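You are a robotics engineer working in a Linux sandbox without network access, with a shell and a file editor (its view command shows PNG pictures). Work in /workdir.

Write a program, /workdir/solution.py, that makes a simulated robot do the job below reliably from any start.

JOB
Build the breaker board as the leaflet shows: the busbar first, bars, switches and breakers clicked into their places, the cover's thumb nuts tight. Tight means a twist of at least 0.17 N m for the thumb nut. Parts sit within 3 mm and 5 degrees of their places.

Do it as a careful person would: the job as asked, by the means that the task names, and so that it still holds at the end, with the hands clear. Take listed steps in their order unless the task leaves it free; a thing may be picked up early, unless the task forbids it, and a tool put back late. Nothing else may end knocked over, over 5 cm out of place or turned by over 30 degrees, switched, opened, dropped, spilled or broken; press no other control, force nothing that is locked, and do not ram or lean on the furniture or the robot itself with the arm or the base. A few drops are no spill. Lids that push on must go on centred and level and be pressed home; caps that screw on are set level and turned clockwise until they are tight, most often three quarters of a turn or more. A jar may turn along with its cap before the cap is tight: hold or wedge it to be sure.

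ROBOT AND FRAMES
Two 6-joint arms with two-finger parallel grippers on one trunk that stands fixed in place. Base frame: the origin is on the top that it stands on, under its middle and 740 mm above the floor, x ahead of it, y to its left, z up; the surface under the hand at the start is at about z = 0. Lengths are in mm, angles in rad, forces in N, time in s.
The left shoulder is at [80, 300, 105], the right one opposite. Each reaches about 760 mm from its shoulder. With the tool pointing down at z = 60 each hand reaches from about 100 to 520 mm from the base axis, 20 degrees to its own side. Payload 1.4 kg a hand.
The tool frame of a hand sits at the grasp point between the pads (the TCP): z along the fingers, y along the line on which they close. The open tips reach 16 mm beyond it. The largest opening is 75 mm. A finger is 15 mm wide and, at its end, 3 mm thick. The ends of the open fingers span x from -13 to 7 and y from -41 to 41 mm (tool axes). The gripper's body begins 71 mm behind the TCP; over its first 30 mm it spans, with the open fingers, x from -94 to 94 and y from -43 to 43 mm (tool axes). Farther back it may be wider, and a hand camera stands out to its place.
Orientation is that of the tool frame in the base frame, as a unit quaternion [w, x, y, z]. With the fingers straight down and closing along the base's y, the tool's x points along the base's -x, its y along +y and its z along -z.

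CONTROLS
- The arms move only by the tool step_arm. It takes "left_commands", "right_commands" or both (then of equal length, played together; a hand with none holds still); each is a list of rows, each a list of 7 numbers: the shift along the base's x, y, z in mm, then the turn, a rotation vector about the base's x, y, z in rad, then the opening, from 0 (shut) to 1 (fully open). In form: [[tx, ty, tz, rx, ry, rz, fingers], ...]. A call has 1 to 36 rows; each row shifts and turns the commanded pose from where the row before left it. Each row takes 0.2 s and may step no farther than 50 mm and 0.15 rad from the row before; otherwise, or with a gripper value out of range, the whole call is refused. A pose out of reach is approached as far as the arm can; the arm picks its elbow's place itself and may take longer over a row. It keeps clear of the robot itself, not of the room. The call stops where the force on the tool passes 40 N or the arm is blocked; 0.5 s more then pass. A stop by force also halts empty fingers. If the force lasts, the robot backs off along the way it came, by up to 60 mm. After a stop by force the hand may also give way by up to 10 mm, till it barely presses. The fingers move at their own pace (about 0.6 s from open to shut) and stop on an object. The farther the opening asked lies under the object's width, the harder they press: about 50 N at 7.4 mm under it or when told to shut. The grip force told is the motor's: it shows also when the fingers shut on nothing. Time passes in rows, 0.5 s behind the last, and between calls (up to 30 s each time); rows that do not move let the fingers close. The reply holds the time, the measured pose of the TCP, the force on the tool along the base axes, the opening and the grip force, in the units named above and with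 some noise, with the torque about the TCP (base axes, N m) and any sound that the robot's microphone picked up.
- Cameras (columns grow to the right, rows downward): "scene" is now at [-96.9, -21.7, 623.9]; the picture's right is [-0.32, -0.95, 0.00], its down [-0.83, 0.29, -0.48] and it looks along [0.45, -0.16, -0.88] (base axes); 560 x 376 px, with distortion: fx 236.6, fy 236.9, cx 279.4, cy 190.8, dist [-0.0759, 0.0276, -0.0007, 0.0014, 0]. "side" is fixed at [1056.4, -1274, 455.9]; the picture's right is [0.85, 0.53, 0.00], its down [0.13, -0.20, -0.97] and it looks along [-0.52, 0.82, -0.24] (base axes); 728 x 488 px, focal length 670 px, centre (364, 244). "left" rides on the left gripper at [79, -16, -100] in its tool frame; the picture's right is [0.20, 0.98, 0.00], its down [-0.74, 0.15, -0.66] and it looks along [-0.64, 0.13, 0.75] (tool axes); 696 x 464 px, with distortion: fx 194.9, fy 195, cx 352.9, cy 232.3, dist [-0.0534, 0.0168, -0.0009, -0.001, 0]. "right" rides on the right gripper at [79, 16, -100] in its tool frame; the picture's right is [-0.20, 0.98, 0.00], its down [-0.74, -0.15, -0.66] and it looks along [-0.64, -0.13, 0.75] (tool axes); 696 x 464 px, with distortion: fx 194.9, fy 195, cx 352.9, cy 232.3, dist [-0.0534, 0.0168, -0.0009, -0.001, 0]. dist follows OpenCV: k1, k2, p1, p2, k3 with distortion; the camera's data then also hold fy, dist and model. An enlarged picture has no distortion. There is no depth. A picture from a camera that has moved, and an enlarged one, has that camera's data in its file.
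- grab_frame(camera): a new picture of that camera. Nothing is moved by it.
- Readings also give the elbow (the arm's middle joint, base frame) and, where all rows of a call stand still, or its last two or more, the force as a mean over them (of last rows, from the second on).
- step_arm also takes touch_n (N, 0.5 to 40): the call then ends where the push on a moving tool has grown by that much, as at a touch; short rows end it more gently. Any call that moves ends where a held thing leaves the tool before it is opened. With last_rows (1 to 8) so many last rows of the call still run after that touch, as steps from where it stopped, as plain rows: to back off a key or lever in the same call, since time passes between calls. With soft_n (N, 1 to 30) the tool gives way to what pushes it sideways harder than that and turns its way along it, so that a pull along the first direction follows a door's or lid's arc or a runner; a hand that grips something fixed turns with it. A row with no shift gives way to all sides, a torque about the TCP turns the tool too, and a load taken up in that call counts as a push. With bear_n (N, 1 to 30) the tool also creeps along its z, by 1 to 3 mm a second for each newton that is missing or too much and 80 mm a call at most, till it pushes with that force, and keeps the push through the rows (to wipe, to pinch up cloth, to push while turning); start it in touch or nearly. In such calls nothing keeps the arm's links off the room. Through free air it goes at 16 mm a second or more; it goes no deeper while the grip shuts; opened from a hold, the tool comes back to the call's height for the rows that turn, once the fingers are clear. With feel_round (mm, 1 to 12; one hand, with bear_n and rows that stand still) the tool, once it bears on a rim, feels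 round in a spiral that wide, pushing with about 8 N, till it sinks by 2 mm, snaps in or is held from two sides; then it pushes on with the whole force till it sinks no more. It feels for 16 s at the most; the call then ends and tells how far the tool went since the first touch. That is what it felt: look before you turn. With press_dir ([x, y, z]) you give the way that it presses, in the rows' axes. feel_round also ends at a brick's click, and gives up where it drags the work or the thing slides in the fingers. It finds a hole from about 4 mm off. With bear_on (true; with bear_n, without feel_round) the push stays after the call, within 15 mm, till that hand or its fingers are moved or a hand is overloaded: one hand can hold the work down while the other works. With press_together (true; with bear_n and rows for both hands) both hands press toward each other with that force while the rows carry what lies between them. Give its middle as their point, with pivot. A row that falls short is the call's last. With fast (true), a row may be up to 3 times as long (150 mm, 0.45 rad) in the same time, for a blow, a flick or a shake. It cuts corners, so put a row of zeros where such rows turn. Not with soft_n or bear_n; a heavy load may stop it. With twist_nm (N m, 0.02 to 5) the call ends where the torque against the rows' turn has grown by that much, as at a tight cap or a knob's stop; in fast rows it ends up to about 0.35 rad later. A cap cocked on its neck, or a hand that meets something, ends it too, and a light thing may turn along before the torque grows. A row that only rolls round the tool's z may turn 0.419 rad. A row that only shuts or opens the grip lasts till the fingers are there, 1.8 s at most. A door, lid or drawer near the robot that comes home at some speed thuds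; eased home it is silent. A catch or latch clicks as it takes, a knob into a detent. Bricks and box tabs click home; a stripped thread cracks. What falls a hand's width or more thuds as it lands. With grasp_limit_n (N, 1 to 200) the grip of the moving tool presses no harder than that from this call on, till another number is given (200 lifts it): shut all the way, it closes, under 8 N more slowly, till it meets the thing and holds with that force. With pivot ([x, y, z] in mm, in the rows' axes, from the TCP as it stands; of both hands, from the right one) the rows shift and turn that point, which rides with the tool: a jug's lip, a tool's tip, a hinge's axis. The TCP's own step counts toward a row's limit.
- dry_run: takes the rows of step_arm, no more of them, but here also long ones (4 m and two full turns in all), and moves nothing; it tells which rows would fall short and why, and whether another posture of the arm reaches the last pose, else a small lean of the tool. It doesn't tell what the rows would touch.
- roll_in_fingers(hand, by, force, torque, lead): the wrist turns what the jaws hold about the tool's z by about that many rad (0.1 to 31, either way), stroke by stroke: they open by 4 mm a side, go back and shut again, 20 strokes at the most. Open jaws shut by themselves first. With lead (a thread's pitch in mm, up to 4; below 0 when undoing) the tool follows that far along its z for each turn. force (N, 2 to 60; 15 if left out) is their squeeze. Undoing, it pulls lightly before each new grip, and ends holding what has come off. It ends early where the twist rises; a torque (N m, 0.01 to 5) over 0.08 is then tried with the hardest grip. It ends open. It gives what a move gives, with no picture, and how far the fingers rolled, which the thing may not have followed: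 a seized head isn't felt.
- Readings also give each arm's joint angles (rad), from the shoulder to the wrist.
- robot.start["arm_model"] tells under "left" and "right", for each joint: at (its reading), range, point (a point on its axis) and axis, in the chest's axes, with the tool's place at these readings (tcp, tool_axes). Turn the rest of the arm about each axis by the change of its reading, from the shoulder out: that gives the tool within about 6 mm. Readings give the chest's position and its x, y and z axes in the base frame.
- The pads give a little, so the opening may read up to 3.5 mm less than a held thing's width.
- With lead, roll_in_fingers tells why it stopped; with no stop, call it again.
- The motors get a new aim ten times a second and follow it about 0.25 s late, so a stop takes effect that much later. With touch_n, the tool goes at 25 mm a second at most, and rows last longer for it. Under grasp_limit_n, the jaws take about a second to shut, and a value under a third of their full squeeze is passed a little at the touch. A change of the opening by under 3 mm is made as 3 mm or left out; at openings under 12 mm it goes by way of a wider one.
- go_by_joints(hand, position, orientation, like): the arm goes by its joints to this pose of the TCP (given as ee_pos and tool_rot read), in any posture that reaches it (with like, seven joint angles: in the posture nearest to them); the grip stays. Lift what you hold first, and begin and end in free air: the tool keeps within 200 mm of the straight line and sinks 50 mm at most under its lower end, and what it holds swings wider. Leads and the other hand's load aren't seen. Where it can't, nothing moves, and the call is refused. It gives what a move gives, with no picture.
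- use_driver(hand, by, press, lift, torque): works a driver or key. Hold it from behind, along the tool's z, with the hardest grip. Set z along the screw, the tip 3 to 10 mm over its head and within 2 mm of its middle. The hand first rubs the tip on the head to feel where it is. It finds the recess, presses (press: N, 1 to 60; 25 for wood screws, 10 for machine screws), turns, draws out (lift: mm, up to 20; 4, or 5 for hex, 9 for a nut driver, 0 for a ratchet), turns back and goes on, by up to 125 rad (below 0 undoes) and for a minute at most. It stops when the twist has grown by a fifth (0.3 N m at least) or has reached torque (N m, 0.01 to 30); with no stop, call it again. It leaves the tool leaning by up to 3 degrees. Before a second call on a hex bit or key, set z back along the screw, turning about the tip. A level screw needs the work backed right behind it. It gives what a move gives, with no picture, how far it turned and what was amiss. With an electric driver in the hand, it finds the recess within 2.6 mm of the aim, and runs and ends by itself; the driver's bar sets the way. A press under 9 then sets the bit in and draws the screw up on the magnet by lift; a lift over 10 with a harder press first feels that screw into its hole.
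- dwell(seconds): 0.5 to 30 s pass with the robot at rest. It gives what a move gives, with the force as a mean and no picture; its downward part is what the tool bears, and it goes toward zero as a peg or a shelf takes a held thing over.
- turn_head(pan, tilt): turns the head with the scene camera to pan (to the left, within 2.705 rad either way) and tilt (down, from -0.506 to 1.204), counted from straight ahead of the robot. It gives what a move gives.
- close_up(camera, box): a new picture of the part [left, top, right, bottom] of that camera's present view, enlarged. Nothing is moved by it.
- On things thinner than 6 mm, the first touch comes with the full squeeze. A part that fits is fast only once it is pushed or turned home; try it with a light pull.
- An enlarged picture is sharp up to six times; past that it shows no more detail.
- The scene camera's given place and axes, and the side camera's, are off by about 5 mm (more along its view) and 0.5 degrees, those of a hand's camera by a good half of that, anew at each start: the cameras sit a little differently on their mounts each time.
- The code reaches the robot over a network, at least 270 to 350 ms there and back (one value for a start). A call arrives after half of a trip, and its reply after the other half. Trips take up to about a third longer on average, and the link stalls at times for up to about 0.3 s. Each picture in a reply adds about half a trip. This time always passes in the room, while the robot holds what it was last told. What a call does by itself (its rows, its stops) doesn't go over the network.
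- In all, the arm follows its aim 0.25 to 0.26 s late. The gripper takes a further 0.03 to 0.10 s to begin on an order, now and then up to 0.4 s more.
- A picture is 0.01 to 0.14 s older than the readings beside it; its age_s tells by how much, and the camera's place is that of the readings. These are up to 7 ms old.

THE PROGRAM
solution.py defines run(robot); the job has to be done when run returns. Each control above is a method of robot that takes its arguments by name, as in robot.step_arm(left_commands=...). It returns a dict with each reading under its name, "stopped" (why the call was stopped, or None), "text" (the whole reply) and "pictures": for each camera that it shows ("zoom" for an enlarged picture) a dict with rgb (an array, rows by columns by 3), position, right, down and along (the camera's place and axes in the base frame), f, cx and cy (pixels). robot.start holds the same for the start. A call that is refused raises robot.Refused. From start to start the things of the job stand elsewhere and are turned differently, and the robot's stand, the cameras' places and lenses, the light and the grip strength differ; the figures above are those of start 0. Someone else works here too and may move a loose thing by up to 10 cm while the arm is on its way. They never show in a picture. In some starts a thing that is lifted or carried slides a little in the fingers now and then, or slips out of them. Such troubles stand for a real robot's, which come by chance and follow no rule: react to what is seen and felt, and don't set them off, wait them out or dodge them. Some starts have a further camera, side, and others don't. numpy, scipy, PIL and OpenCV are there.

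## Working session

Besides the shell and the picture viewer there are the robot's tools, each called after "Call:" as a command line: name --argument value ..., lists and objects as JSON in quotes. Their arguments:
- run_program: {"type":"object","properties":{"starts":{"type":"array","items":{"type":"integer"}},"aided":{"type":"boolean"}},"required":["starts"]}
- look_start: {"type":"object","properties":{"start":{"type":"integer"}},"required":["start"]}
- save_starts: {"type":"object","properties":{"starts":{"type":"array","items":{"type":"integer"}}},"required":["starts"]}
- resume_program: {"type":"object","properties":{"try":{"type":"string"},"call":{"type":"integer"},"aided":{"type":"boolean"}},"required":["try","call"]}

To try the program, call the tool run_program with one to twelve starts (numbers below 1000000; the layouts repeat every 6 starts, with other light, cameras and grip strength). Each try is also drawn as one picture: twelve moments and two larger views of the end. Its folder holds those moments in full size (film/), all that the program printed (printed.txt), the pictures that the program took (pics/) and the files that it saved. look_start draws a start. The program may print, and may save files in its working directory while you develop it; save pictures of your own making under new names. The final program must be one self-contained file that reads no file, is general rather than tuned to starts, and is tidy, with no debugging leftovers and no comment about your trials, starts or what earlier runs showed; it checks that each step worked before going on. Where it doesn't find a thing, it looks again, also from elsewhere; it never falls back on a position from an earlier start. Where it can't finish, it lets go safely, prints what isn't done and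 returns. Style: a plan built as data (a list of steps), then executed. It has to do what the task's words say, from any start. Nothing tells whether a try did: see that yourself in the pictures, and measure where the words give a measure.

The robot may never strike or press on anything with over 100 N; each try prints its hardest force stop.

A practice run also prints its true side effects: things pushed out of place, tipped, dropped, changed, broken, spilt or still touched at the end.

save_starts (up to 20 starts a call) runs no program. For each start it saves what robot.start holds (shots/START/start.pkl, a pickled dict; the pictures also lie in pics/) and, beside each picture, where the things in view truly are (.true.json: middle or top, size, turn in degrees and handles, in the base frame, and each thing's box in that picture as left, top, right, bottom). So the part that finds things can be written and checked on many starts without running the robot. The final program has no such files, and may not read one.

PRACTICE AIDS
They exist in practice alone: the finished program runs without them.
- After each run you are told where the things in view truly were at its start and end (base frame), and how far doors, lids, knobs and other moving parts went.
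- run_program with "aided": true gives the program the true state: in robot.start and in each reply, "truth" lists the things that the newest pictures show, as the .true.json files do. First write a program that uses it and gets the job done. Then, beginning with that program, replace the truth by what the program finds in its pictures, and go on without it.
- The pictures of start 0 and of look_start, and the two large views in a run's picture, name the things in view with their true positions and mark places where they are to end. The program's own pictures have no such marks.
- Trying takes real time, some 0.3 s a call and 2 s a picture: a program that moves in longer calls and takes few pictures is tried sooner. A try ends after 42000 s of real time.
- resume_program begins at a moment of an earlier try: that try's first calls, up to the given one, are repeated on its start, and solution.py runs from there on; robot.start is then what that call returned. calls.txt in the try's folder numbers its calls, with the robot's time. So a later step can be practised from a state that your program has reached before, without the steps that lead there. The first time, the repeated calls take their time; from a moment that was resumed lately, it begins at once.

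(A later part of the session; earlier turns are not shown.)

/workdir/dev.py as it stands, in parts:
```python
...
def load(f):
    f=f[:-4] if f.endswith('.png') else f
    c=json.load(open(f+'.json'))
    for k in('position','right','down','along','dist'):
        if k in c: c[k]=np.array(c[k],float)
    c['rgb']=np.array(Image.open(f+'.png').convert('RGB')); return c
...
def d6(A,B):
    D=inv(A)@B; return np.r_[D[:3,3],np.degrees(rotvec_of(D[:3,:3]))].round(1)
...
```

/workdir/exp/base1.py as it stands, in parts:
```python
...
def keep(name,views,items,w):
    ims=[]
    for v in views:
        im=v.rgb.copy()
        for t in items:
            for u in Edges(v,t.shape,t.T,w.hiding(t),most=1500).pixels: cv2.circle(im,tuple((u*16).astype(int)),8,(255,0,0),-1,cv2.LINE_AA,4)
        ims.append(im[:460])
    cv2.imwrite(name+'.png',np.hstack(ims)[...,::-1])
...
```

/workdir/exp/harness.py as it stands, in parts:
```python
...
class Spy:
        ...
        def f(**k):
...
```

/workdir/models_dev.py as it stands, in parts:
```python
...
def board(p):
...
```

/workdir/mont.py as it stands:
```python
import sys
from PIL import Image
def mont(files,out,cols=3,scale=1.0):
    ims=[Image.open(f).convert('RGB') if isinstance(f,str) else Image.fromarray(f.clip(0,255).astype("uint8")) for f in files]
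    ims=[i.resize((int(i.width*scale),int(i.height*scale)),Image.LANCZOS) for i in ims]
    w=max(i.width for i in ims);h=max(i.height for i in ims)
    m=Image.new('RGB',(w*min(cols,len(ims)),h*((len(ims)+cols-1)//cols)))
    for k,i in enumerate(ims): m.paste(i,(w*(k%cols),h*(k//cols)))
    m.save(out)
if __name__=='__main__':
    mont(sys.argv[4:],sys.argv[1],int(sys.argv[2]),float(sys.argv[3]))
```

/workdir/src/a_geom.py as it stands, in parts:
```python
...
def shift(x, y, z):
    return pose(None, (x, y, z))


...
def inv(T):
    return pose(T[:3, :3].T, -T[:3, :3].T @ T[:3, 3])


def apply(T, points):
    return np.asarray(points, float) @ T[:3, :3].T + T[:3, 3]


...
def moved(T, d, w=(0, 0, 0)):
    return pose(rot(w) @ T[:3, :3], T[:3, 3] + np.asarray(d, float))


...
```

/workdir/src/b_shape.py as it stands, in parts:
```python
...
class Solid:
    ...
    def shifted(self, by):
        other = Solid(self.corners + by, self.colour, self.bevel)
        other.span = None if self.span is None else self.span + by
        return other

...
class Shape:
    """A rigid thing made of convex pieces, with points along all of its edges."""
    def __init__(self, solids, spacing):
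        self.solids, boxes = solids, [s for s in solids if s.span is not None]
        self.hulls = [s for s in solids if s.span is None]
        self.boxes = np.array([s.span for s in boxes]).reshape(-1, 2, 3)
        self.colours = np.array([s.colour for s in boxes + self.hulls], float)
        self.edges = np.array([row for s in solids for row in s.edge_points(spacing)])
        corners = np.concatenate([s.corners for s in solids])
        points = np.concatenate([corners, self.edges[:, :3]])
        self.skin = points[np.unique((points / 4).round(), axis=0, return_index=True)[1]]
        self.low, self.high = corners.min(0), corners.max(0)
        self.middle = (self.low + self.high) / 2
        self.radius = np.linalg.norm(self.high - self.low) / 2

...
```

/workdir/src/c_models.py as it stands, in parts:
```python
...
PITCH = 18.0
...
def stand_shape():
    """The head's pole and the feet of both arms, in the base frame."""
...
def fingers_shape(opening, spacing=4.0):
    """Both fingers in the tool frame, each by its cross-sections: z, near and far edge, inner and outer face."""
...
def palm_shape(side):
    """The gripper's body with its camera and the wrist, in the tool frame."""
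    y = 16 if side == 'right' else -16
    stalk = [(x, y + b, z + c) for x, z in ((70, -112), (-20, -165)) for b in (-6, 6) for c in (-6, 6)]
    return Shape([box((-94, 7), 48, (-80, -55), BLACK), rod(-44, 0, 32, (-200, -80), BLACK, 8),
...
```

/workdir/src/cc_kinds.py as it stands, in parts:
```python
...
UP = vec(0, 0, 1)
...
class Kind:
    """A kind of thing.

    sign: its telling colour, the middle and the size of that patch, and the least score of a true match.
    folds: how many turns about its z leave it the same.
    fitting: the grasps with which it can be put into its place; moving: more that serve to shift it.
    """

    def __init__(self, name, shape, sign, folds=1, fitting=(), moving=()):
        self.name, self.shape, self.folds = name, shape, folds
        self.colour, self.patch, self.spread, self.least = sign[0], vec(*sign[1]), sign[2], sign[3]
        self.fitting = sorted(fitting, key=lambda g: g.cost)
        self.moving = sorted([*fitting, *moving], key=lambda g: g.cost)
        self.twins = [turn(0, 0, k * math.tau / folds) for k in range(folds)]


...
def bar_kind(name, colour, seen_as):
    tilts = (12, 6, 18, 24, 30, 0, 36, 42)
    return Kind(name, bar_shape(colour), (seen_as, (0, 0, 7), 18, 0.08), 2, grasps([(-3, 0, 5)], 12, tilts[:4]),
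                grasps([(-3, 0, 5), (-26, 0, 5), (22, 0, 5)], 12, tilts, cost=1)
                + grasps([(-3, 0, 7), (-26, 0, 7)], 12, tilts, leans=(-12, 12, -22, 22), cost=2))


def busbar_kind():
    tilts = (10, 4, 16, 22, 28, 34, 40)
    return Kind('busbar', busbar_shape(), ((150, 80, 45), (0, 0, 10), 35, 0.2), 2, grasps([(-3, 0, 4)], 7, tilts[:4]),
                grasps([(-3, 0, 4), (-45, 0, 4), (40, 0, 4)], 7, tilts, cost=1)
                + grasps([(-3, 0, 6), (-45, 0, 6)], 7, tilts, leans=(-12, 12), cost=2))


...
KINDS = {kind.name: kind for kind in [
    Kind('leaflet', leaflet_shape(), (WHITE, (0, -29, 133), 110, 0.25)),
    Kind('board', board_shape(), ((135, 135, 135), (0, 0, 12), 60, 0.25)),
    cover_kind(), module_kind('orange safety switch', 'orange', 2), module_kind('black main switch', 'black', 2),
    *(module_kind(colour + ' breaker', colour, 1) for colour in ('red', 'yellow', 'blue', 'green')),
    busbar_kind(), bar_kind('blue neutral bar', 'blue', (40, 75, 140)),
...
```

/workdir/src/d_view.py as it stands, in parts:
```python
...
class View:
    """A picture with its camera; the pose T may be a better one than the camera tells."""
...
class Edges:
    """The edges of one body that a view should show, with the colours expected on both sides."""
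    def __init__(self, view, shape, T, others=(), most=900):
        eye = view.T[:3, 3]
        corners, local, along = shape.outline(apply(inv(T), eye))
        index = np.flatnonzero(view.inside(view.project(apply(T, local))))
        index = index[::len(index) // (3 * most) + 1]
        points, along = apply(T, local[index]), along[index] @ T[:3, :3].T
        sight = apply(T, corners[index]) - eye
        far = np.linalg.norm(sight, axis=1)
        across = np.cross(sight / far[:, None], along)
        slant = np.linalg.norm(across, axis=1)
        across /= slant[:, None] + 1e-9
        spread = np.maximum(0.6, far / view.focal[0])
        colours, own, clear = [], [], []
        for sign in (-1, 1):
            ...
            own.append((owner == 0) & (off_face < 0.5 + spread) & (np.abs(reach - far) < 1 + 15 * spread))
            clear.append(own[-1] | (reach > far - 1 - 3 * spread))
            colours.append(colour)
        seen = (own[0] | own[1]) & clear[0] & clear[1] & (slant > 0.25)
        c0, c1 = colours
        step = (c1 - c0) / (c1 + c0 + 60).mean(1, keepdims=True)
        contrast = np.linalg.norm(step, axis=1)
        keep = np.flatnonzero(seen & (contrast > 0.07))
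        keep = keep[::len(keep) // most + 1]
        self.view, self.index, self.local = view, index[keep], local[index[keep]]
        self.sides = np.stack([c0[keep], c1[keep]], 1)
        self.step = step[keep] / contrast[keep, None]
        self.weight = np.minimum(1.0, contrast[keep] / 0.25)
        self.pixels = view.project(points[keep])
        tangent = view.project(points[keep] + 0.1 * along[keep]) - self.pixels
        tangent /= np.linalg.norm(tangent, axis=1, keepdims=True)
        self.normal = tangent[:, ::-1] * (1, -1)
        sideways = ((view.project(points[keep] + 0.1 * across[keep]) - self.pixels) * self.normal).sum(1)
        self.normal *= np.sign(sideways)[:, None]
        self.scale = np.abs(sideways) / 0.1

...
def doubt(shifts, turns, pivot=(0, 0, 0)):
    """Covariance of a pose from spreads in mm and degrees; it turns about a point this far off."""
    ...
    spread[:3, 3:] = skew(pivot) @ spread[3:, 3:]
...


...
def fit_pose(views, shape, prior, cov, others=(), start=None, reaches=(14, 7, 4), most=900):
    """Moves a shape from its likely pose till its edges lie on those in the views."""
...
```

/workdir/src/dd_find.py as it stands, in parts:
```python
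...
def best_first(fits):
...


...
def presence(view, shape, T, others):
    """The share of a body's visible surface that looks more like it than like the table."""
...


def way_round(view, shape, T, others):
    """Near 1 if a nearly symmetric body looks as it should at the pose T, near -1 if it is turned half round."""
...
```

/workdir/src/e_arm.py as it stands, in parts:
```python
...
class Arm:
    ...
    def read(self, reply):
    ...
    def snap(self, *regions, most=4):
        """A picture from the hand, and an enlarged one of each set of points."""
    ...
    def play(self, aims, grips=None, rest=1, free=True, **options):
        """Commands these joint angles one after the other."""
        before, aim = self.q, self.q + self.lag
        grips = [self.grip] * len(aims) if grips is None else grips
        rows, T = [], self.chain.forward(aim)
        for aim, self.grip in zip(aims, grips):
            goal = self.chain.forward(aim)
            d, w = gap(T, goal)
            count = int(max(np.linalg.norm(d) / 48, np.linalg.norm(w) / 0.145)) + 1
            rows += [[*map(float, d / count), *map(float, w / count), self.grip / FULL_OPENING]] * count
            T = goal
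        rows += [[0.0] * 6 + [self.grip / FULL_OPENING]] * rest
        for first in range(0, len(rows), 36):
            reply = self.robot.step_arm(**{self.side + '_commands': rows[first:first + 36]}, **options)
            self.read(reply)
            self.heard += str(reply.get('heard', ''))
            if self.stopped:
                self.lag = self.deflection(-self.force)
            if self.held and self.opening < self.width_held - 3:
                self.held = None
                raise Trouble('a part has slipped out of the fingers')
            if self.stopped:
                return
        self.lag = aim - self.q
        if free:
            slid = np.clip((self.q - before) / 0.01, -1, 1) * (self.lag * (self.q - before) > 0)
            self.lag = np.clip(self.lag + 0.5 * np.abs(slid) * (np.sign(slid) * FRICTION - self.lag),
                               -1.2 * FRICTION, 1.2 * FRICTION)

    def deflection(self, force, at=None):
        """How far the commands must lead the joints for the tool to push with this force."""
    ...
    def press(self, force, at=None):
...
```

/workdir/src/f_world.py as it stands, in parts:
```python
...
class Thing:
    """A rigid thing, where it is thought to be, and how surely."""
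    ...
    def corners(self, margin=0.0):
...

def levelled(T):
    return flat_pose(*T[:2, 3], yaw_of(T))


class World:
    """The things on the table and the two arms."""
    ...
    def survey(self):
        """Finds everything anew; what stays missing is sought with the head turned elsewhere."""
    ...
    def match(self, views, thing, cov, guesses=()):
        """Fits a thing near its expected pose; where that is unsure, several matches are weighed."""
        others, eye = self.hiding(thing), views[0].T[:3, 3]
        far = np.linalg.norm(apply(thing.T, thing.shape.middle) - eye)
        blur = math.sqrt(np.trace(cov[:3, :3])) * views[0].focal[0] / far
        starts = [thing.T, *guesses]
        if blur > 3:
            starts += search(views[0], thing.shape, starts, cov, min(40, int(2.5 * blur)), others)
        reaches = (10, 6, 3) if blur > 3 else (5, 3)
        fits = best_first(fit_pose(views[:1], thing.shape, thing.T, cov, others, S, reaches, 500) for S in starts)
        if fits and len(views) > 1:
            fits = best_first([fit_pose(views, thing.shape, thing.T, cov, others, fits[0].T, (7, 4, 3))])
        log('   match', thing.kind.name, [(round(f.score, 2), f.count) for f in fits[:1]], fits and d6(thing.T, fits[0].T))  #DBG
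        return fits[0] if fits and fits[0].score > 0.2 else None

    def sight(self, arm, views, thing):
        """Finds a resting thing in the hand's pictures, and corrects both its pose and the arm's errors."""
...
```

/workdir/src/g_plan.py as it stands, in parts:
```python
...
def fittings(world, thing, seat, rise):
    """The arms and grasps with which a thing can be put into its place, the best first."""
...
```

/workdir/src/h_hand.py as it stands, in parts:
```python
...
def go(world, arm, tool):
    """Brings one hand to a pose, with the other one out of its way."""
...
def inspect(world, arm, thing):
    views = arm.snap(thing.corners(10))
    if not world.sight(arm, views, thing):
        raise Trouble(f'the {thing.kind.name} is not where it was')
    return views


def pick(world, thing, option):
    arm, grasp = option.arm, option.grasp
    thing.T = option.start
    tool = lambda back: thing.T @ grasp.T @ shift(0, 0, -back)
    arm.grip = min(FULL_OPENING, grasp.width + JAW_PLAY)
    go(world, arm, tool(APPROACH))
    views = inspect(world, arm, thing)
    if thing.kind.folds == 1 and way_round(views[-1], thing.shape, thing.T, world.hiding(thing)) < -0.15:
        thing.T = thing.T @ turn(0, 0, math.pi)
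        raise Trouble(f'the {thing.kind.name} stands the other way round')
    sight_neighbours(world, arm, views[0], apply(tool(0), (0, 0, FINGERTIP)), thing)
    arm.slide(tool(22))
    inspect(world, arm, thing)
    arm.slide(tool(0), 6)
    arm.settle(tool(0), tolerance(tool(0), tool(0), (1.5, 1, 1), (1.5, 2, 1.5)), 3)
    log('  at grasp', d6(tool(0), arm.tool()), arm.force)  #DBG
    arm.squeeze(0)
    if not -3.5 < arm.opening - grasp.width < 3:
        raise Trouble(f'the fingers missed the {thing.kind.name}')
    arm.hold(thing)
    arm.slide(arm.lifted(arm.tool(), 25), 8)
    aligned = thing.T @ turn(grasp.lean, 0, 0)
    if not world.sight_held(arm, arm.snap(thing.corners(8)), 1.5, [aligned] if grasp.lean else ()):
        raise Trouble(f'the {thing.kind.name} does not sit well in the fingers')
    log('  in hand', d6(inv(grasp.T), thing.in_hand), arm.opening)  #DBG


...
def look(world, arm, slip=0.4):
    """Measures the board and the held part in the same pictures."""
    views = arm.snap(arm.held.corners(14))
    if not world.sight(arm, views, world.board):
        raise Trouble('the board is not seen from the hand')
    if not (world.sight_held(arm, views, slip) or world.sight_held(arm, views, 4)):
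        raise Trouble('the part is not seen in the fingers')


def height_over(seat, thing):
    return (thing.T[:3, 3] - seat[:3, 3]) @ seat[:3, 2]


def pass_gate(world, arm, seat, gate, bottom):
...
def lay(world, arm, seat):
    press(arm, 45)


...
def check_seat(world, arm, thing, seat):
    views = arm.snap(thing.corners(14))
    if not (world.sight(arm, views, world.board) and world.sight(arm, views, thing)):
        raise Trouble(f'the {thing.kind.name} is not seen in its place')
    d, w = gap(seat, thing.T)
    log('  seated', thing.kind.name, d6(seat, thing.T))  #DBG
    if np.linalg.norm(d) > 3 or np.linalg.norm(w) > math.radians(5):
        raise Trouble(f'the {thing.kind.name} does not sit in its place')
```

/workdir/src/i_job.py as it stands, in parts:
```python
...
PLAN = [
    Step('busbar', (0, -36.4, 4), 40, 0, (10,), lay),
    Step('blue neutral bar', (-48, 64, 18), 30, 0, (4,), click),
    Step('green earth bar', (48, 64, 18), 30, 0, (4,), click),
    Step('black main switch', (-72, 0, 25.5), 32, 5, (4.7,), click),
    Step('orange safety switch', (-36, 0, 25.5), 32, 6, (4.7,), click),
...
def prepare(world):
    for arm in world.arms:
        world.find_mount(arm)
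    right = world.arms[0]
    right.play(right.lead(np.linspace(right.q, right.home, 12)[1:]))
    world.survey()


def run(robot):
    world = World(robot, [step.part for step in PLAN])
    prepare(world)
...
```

View /workdir/runs/017_start18/film.png

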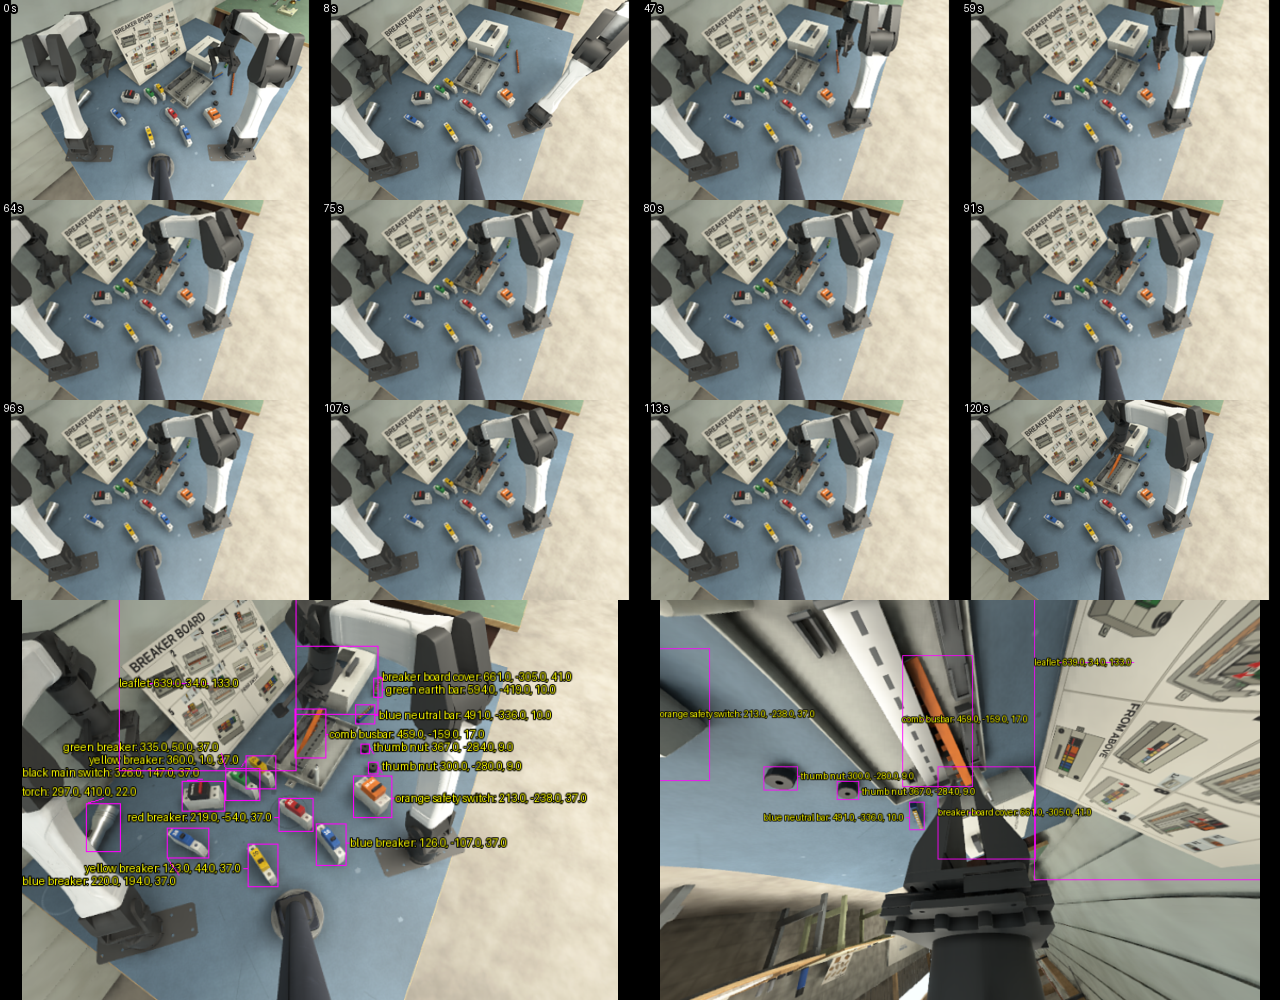

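```bash
cd /workdir && cat >> dev.py <<'E'
for f in('h_hand','i_job'): exec(open(f'/workdir/src/{f}.py').read())
class Dump:
    def __init__(s,run):
        s.dir=glob.glob(f'/workdir/runs/{run}*')[0]; s.__dict__.update(pickle.load(open(s.dir+'/dump.pkl','rb')))
        s.files=[f for f in sorted(glob.glob(s.dir+'/pics/*.png'),key=lambda f:int(f.split('/')[-1].split('_')[0])) if not f.split('/')[-1].startswith('000_')][-s.pics:]
    def views(s,m): return [View(load(s.files[t-1]),T) for t,T in m['views']]
    def shape(s,name,merged):
        sh=KINDS[name].shape
        return Shape(sh.solids+[x.shifted(p) for n,p in merged for x in KINDS[n].shape.solids],3.0) if name=='board' and merged else sh
    def others(s,m): return [(stand_shape(),np.eye(4))]+[(s.shape(n,m['merged']),T) for n,T in m['others']]+[b for side,o,T in m['arms'] for b in((fingers_shape(round(o)),T),(palm_shape(side),T))]
    def at(s,n): return [m for m in s.matches if m['n']==n]
    def overlay(s,n,which=None,k=1.0):
        ims=None
        for m in s.at(n):
            vs=s.views(m); T=m['fit'][0] if m['fit'] else m['prior']
            if ims is None: ims={t:cv2.resize(v.rgb,None,fx=k,fy=k,interpolation=cv2.INTER_CUBIC) for (t,_),v in zip(m['views'],vs)}
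            for (t,_),v in zip(m['views'],vs):
                if t in ims:
                    for u in Edges(v,s.shape(m['name'],m['merged']),T,s.others(m),2500).pixels: cv2.circle(ims[t],tuple((((u+.5)*k-.5)*16).astype(int)),10,(0,255,255) if m['name']=='board' else (255,0,255),-1,cv2.LINE_AA,4)
        ims=list(ims.values()); return ims if which is None else [ims[i] for i in which]
    def world(s,n):
        class R: start=s.start
        w=World(R,[st.part for st in PLAN]); st=pickle.loads(pickle.dumps(s.states[n])); w.elbow_room=s.elbow_room; w.__dict__.update(st['rest']); things=[]
        for d in st['things']:
            t=Thing(KINDS[d.pop('name')],d['T'],1,1); (w.fixed if d.pop('fixed') else w.loose).append(t); t.__dict__.update(d); things.append(t)
        w.board=next((t for t in w.fixed if t.kind.name=='board'),None); w.board.shape=s.shape('board',st['merged'])
        for a,d in zip(w.arms,st['arms']):
            i=d.pop('heldi'); a.__dict__.update(d); a.held=None if i is None else things[i]
        return w
E
cat > show.py <<'E'
exec(open('/workdir/dev.py').read())
import sys
# show.py run cols k n[:i,j] ...
D=Dump(sys.argv[1]); ims=[]
for a in sys.argv[4:]:
    n,_,w=a.partition(':'); ims+=D.overlay(int(n),[int(x) for x in w.split(',')] if w else None,float(sys.argv[3]))
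mont(ims,'/workdir/pics/t.png',int(sys.argv[2]))
E
python3 show.py 017 2 1.2 46 59
```

```text
(no output)
```

View /workdir/pics/t.png

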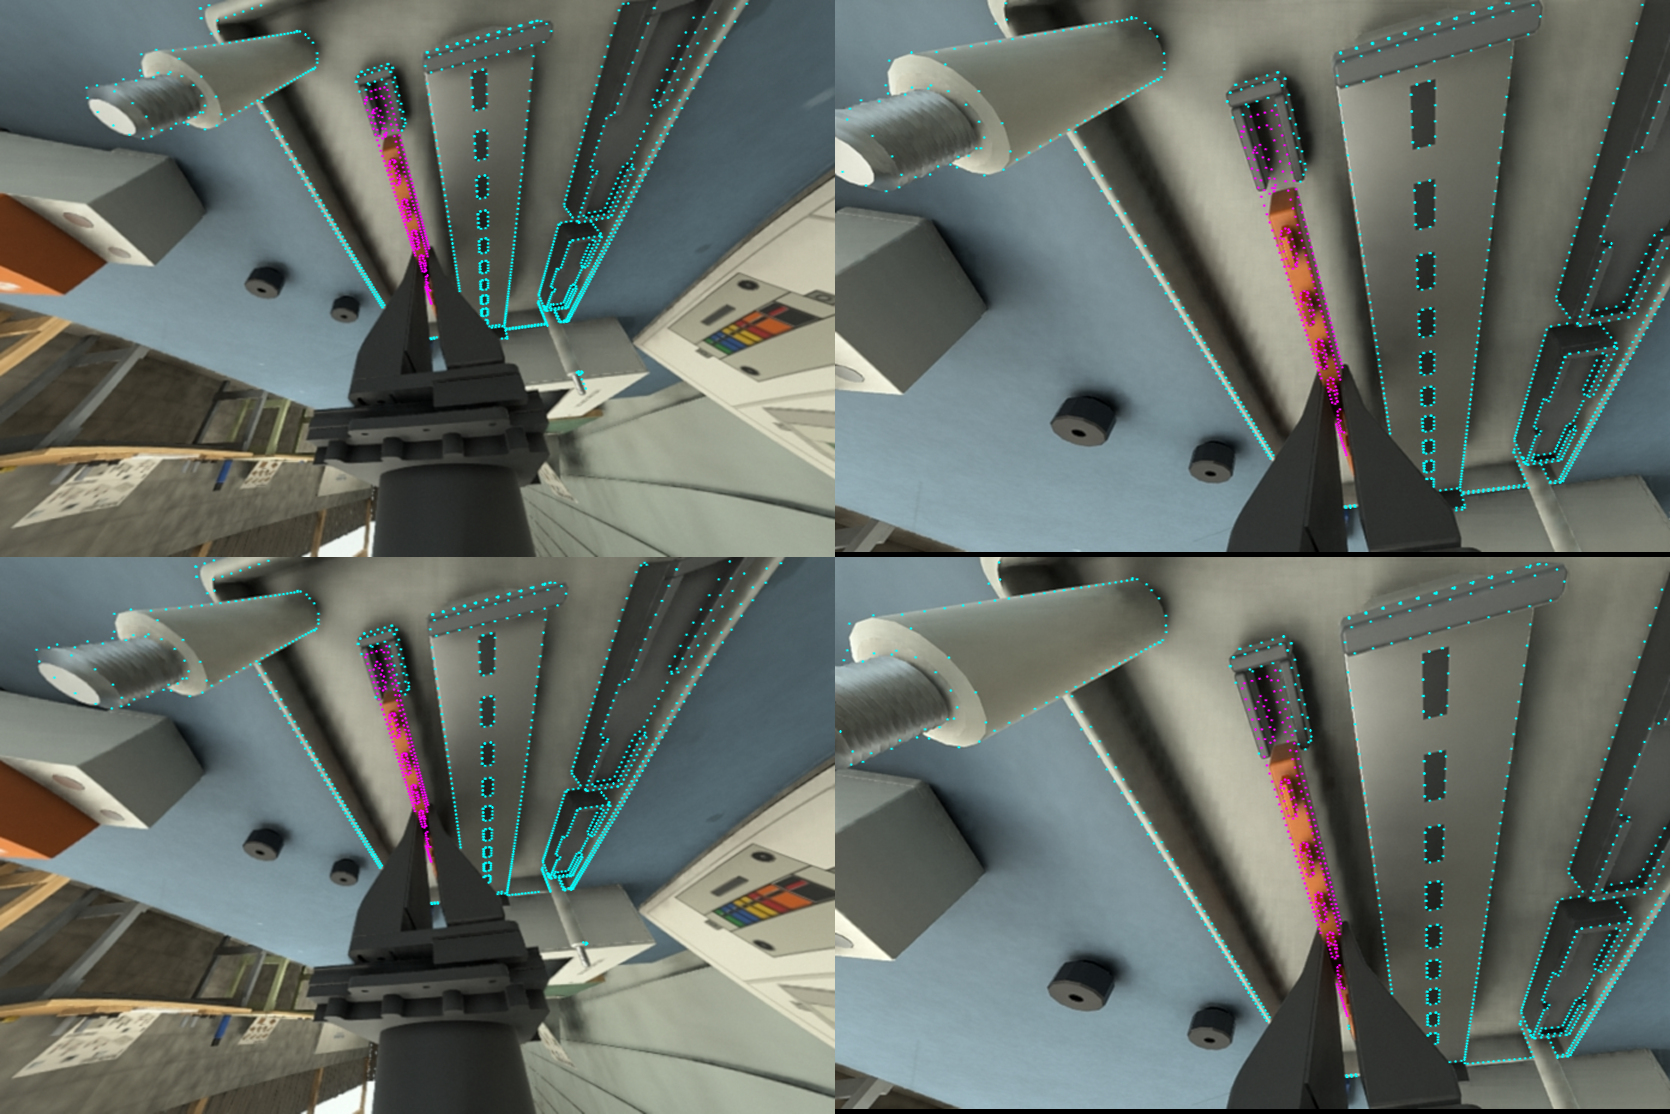

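```bash
cd /workdir && cat > t.py <<'E'
exec(open('dev.py').read())
D=Dump('017')
for n in (19,22,28):
  m=D.at(n)[0]; vs=D.views(m); sh=D.shape(m['name'],m['merged']); o=D.others(m); T=m['fit'][0]
  for dx in (-18,0,9,18,27):
    S=T@shift(dx,0,0); cov=m['cov'] if n==19 else doubt(3,1)
    f=fit_pose(vs[:1],sh,m['prior'] if n==19 else S,cov,o,S,(10,6,3),500); g=fit_pose(vs,sh,m['prior'] if n==19 else S,cov,o,f.T,(7,4,3))
    print(n,dx,round(f.score,2),round(g.score,2),d6(T,g.T),[round(presence(v,sh,g.T,o),2) for v in vs])
print(np.sqrt(np.diag(D.at(19)[0]['cov'])))
E
python3 t.py; python3 show.py 017 2 1.2 19 22
```

```text
19 -18 0.45 0.49 [-18.4  -0.    0.6  -0.    0.6   0. ] [0.77, 0.93]
19 0 0.45 0.49 [ 0.  0. -0.  0. -0.  0.] [0.87, 0.93]
19 9 0.39 0.46 [6.  0.1 1.8 0.5 0.5 0. ] [0.93, 0.94]
19 18 0.47 0.51 [18.4  0.  -0.3  0.  -0.4 -0. ] [0.96, 0.97]
19 27 0.38 0.44 [27.5  0.1 -3.1  0.5  2.  -0. ] [0.96, 0.97]
22 -18 0.33 0.34 [-18.    0.3   0.1   1.   -0.2   0. ] [0.65, 0.64]
22 0 0.36 0.36 [ 0.1  0.3  0.1  0.9 -0.3  0. ] [0.8, 0.8]
22 9 0.33 0.35 [ 8.   0.2 -0.4  0.7 -0.2  0. ] [0.89, 0.88]
22 18 0.36 0.39 [17.7  0.5  0.4  1.2  0.  -0. ] [0.94, 0.93]
22 27 0.34 0.36 [25.2  0.  -1.9  0.5  1.2 -0.1] [0.91, 0.93]
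28 -18 0.27 0.27 [-17.9  -0.1  -0.3  -0.    0.1  -0. ] [0.53, 0.54]
28 0 0.31 0.3 [ 0.1 -0.  -0.2 -0.  -0.  -0. ] [0.72, 0.73]
28 9 0.29 0.28 [ 8.2 -0.1 -0.9  0.6  0.2 -0.1] [0.82, 0.84]
28 18 0.4 0.39 [17.5 -0.1 -0.1 -0.1  0.4 -0.1] [0.82, 0.84]
28 27 0.34 0.32 [26.4 -0.1 -1.   0.7  0.1 -0. ] [0.83, 0.86]
[16.09 14.57  7.4   0.04  0.05  0.05]
```

View /workdir/pics/t.png

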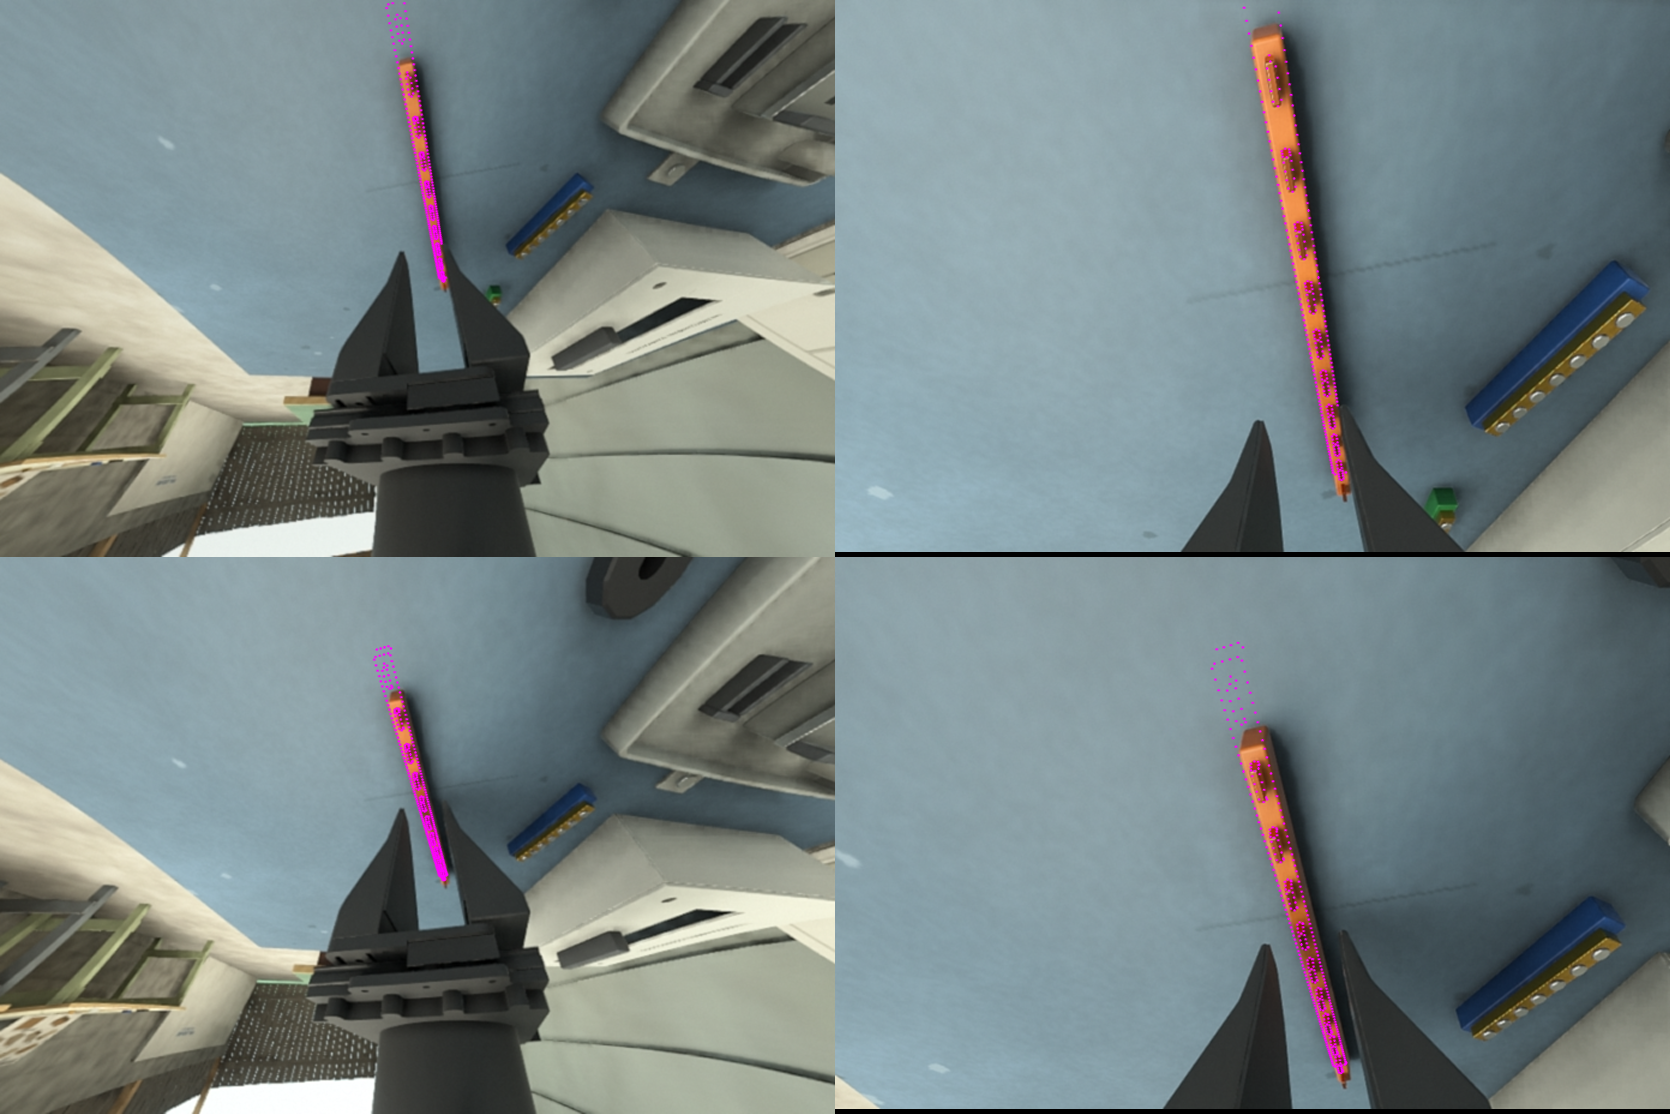

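```bash
cd /workdir && cp -r src src_bak1 && python3 - <<'E'
def sub(p,a,b,n=1):
    s=open(p).read(); assert a in s,(p,a); open(p,'w').write(s.replace(a,b) if n==0 else s.replace(a,b,n))
sub('src/b_shape.py',"        self.hulls = [s","        self.spacing = spacing\n        self.hulls = [s")
sub('src/d_view.py',"""        index = index[::len(index) // (3 * most) + 1]
""","""        stride = len(index) // (3 * most) + 1
        index = index[::stride]
""")
sub('src/d_view.py',"""        keep = keep[::len(keep) // most + 1]
""","""        stride, keep = stride * (len(keep) // most + 1), keep[::len(keep) // most + 1]
""")
sub('src/d_view.py',"""        self.weight = np.minimum(1.0, contrast[keep] / 0.25)
""","")
sub('src/d_view.py',"""        tangent /= np.linalg.norm(tangent, axis=1, keepdims=True)
        self.normal = tangent[:, ::-1] * (1, -1)
""","""        length = np.linalg.norm(tangent, axis=1)
        self.weight = np.minimum(1.0, contrast[keep] / 0.25) * np.minimum(1.0, length / 0.1 * shape.spacing * stride / 3)
        self.normal = tangent[:, ::-1] * (1, -1) / length[:, None]
""")
sub('src/cc_kinds.py',"folds=1, fitting=(), moving=()):","folds=1, fitting=(), moving=(), period=0.0):")
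sub('src/cc_kinds.py',"self.name, self.shape, self.folds = name, shape, folds","self.name, self.shape, self.folds, self.period = name, shape, folds, period")
sub('src/cc_kinds.py',"leaves it the same.\n" if False else "    fitting: the grasps","    period: the distance at which a pattern on it repeats along x.\n    fitting: the grasps")
sub('src/cc_kinds.py',"leans=(-12, 12, -22, 22), cost=2))","leans=(-12, 12, -22, 22), cost=2), 28 / 3)")
sub('src/cc_kinds.py',"leans=(-12, 12), cost=2))","leans=(-12, 12), cost=2), PITCH)")
sub('src/f_world.py',"""        if fits and len(views) > 1:
""","""        if fits and blur > 3 and thing.kind.period:
            starts = [fits[0].T @ shift(k * thing.kind.period, 0, 0) for k in (-2, -1, 1, 2)]
            fits += best_first(fit_pose(views[:1], thing.shape, thing.T, cov, others, S, (5, 3), 500) for S in starts)
            fits.sort(key=lambda f: -f.score * presence(views[0], thing.shape, f.T, others))
        if fits and len(views) > 1:
""")
sub('src/f_world.py',"""

def levelled""","""
    def regions(self, margin):
        \"\"\"What to enlarge to see it well: all of a small thing, both ends of a long one.\"\"\"
        if self.shape.high[0] < 50:
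            return [self.corners(margin)]
        spans = list(zip(self.shape.low - margin, self.shape.high + margin))[1:]
        return [apply(self.T, list(itertools.product((end - 25, end + 25), *spans))) for end in (-75, 75)]


def levelled""")
sub('src/e_arm.py',"""            if self.stopped:
                self.lag = self.deflection(-self.force)
""","""            if self.stopped:
                self.lag = np.zeros(6)
""")
sub('src/h_hand.py',"arm.snap(thing.corners(10))","arm.snap(*thing.regions(12))")
sub('src/h_hand.py',"arm.snap(thing.corners(8))","arm.snap(*thing.regions(8))",0)
sub('src/h_hand.py',"arm.snap(arm.held.corners(14))","arm.snap(*arm.held.regions(14))")
sub('src/h_hand.py',"arm.snap(thing.corners(14))","arm.snap(*thing.regions(14))")
sub('src/h_hand.py',"way_round(views[-1],","way_round(views[0],")
sub('src/h_hand.py',"""def height_over(seat, thing):
    return (thing.T[:3, 3] - seat[:3, 3]) @ seat[:3, 2]
""","""def height_over(seat, thing):
    \"\"\"How far the higher end of a part is above its seat.\"\"\"
    return apply(inv(seat) @ thing.T, [(a * thing.shape.high[0], 0, 0) for a in (-1, 1)])[:, 2].max()
""")
sub('src/h_hand.py',"press(arm, 45)","press(arm, 40)")
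sub('src/i_job.py',"""    world.survey()
""","""    world.survey()
    option = fittings(world, Thing(KINDS['red breaker'], world.board.T, 0, 0), world.board.T @ shift(0, 0, 25), 40)[0]
    go(world, option.arm, moved(option.end @ option.grasp.T, 35 * UP))
    world.sight(option.arm, option.arm.snap(), world.board)
""")
E
python3 - <<'E'
import re
s=open('/workdir/dev.py').read(); print('ok')
E
python3 test_find.py 12 13 14 & python3 test_find.py 15 16 17; wait; ./mk
```

```text
ok
12 27 leaflet:0.56 0.13 | board:0.56 0.14 | cover:0.75 0.47 | orange :0.78 0.39 | black m:0.77 0.31 | red bre:0.72 0.10 | yellow :0.73 0.66 | blue br:0.72 0.70 0.10 | green b:0.72 0.04 | busbar:0.37 | blue ne:0.33 0.00 | green e:0.23 0.00 | thumb n:0.63 0.62 0.32 | 
13 25 leaflet:0.63 0.13 | board:0.60 0.09 | cover:0.78 0.78 | orange :0.79 0.39 | black m:0.79 0.31 | red bre:0.63 0.10 | yellow :0.72 0.67 | blue br:0.75 0.72 | green b:0.67 0.04 | busbar:0.39 | blue ne:0.21 0.03 | green e:0.28 0.03 | thumb n:0.69 0.63 0.22 | 
14 27 leaflet:0.59 0.13 | board:0.62 0.14 | cover:0.81 0.50 | orange :0.78 0.40 | black m:0.78 0.32 | red bre:0.70 0.10 | yellow :0.73 0.61 | blue br:0.73 0.72 | green b:0.75 0.04 | busbar:0.41 | blue ne:0.16 0.01 | green e:0.41 0.00 | thumb n:0.68 0.65 0.21 | 
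15 24 leaflet:0.48 0.12 | board:0.52 0.14 | cover:0.55 0.25 | orange :0.57 0.33 | black m:0.63 0.26 | red bre:0.59 0.10 | yellow :0.58 0.51 | blue br:0.65 0.55 0.10 | green b:0.65 0.02 | busbar:0.42 | blue ne:0.35 0.00 | green e:0.29 0.01 | thumb n:0.61 0.61 0.20 | 
16 28 leaflet:0.50 0.34 | board:0.54 0.08 | cover:0.61 0.43 | orange :0.68 0.35 | black m:0.70 0.35 | red bre:0.63 0.11 | yellow :0.61 0.59 | blue br:0.70 0.64 0.10 | green b:0.67 0.06 | busbar:0.53 | blue ne:0.28 0.00 | green e:0.44 0.00 | thumb n:0.62 0.53 0.31 | 
17 28 leaflet:0.51 0.23 | board:0.54 0.12 | cover:0.75 0.15 | orange :0.75 0.38 | black m:0.73 0.30 | red bre:0.59 0.09 | yellow :0.71 0.60 | blue br:0.70 0.68 0.05 | green b:0.71 0.04 | busbar:0.35 | blue ne:0.27 0.00 | green e:0.37 0.00 | thumb n:0.67 0.67 0.33 | 
```

Call:
run_program --starts '[18]'

```text
start 18: the program ran to its end; ended at 310 s after 220 calls; force stops 0; side effects: sb neutral is still touched; picture: runs/018_start18/film.png
truly, at the start (base frame, mm): comb busbar middle [437.0, -408.0, 10.0], turned -21.0 degrees; breaker board cover middle [661.0, -305.0, 41.0], turned -43.0 degrees; blue neutral bar middle [491.0, -336.0, 10.0], turned -57.0 degrees; green earth bar middle [594.0, -419.0, 10.0], turned -34.0 degrees; black main switch middle [326.0, 147.0, 37.0], turned -11.0 degrees; orange safety switch middle [213.0, -238.0, 37.0], turned -66.0 degrees; red breaker middle [219.0, -54.0, 37.0], turned -54.0 degrees; yellow breaker middle [360.0, 1.0, 37.0], turned -58.0 degrees; yellow breaker middle [123.0, 44.0, 37.0], turned -71.0 degrees; blue breaker middle [126.0, -107.0, 37.0], turned -72.0 degrees; blue breaker middle [220.0, 194.0, 37.0], turned -43.0 degrees; green breaker middle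 [335.0, 50.0, 37.0], turned -49.0 degrees; thumb nut middle [300.0, -280.0, 9.0], turned -62.0 degrees; thumb nut middle [367.0, -284.0, 9.0], turned -48.0 degrees; torch middle [297.0, 410.0, 22.0], turned -25.0 degrees; leaflet middle [639.0, 34.0, 133.0], turned -44.0 degrees
truly, at the end (base frame, mm): comb busbar middle [385.0, -182.0, 14.0], turned -45.0 degrees; breaker board cover middle [661.0, -305.0, 41.0], turned -43.0 degrees; blue neutral bar middle [422.0, -76.0, 36.0], turned -45.0 degrees; green earth bar middle [594.0, -419.0, 10.0], turned -34.0 degrees; black main switch middle [326.0, 147.0, 37.0], turned -11.0 degrees; orange safety switch middle [213.0, -238.0, 37.0], turned -66.0 degrees; red breaker middle [219.0, -54.0, 37.0], turned -54.0 degrees; yellow breaker middle [360.0, 1.0, 37.0], turned -58.0 degrees; yellow breaker middle [123.0, 44.0, 37.0], turned -71.0 degrees; blue breaker middle [126.0, -107.0, 37.0], turned -72.0 degrees; blue breaker middle [220.0, 194.0, 37.0], turned -43.0 degrees; green breaker middle [335.0, 50.0, 37.0], turned -49.0 degrees; thumb nut middle [300.0, -280.0, 9.0], turned -62.0 degrees; thumb nut middle [367.0, -284.0, 9.0], turned -48.0 degrees; torch middle [297.0, 410.0, 22.0], turned -25.0 degrees; leaflet middle [639.0, 34.0, 133.0], turned -44.0 degrees
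[220] TROUBLE the blue neutral bar does not go in
calls 220 pics 85 sim 309s real 317s cpu 52s built 1
```

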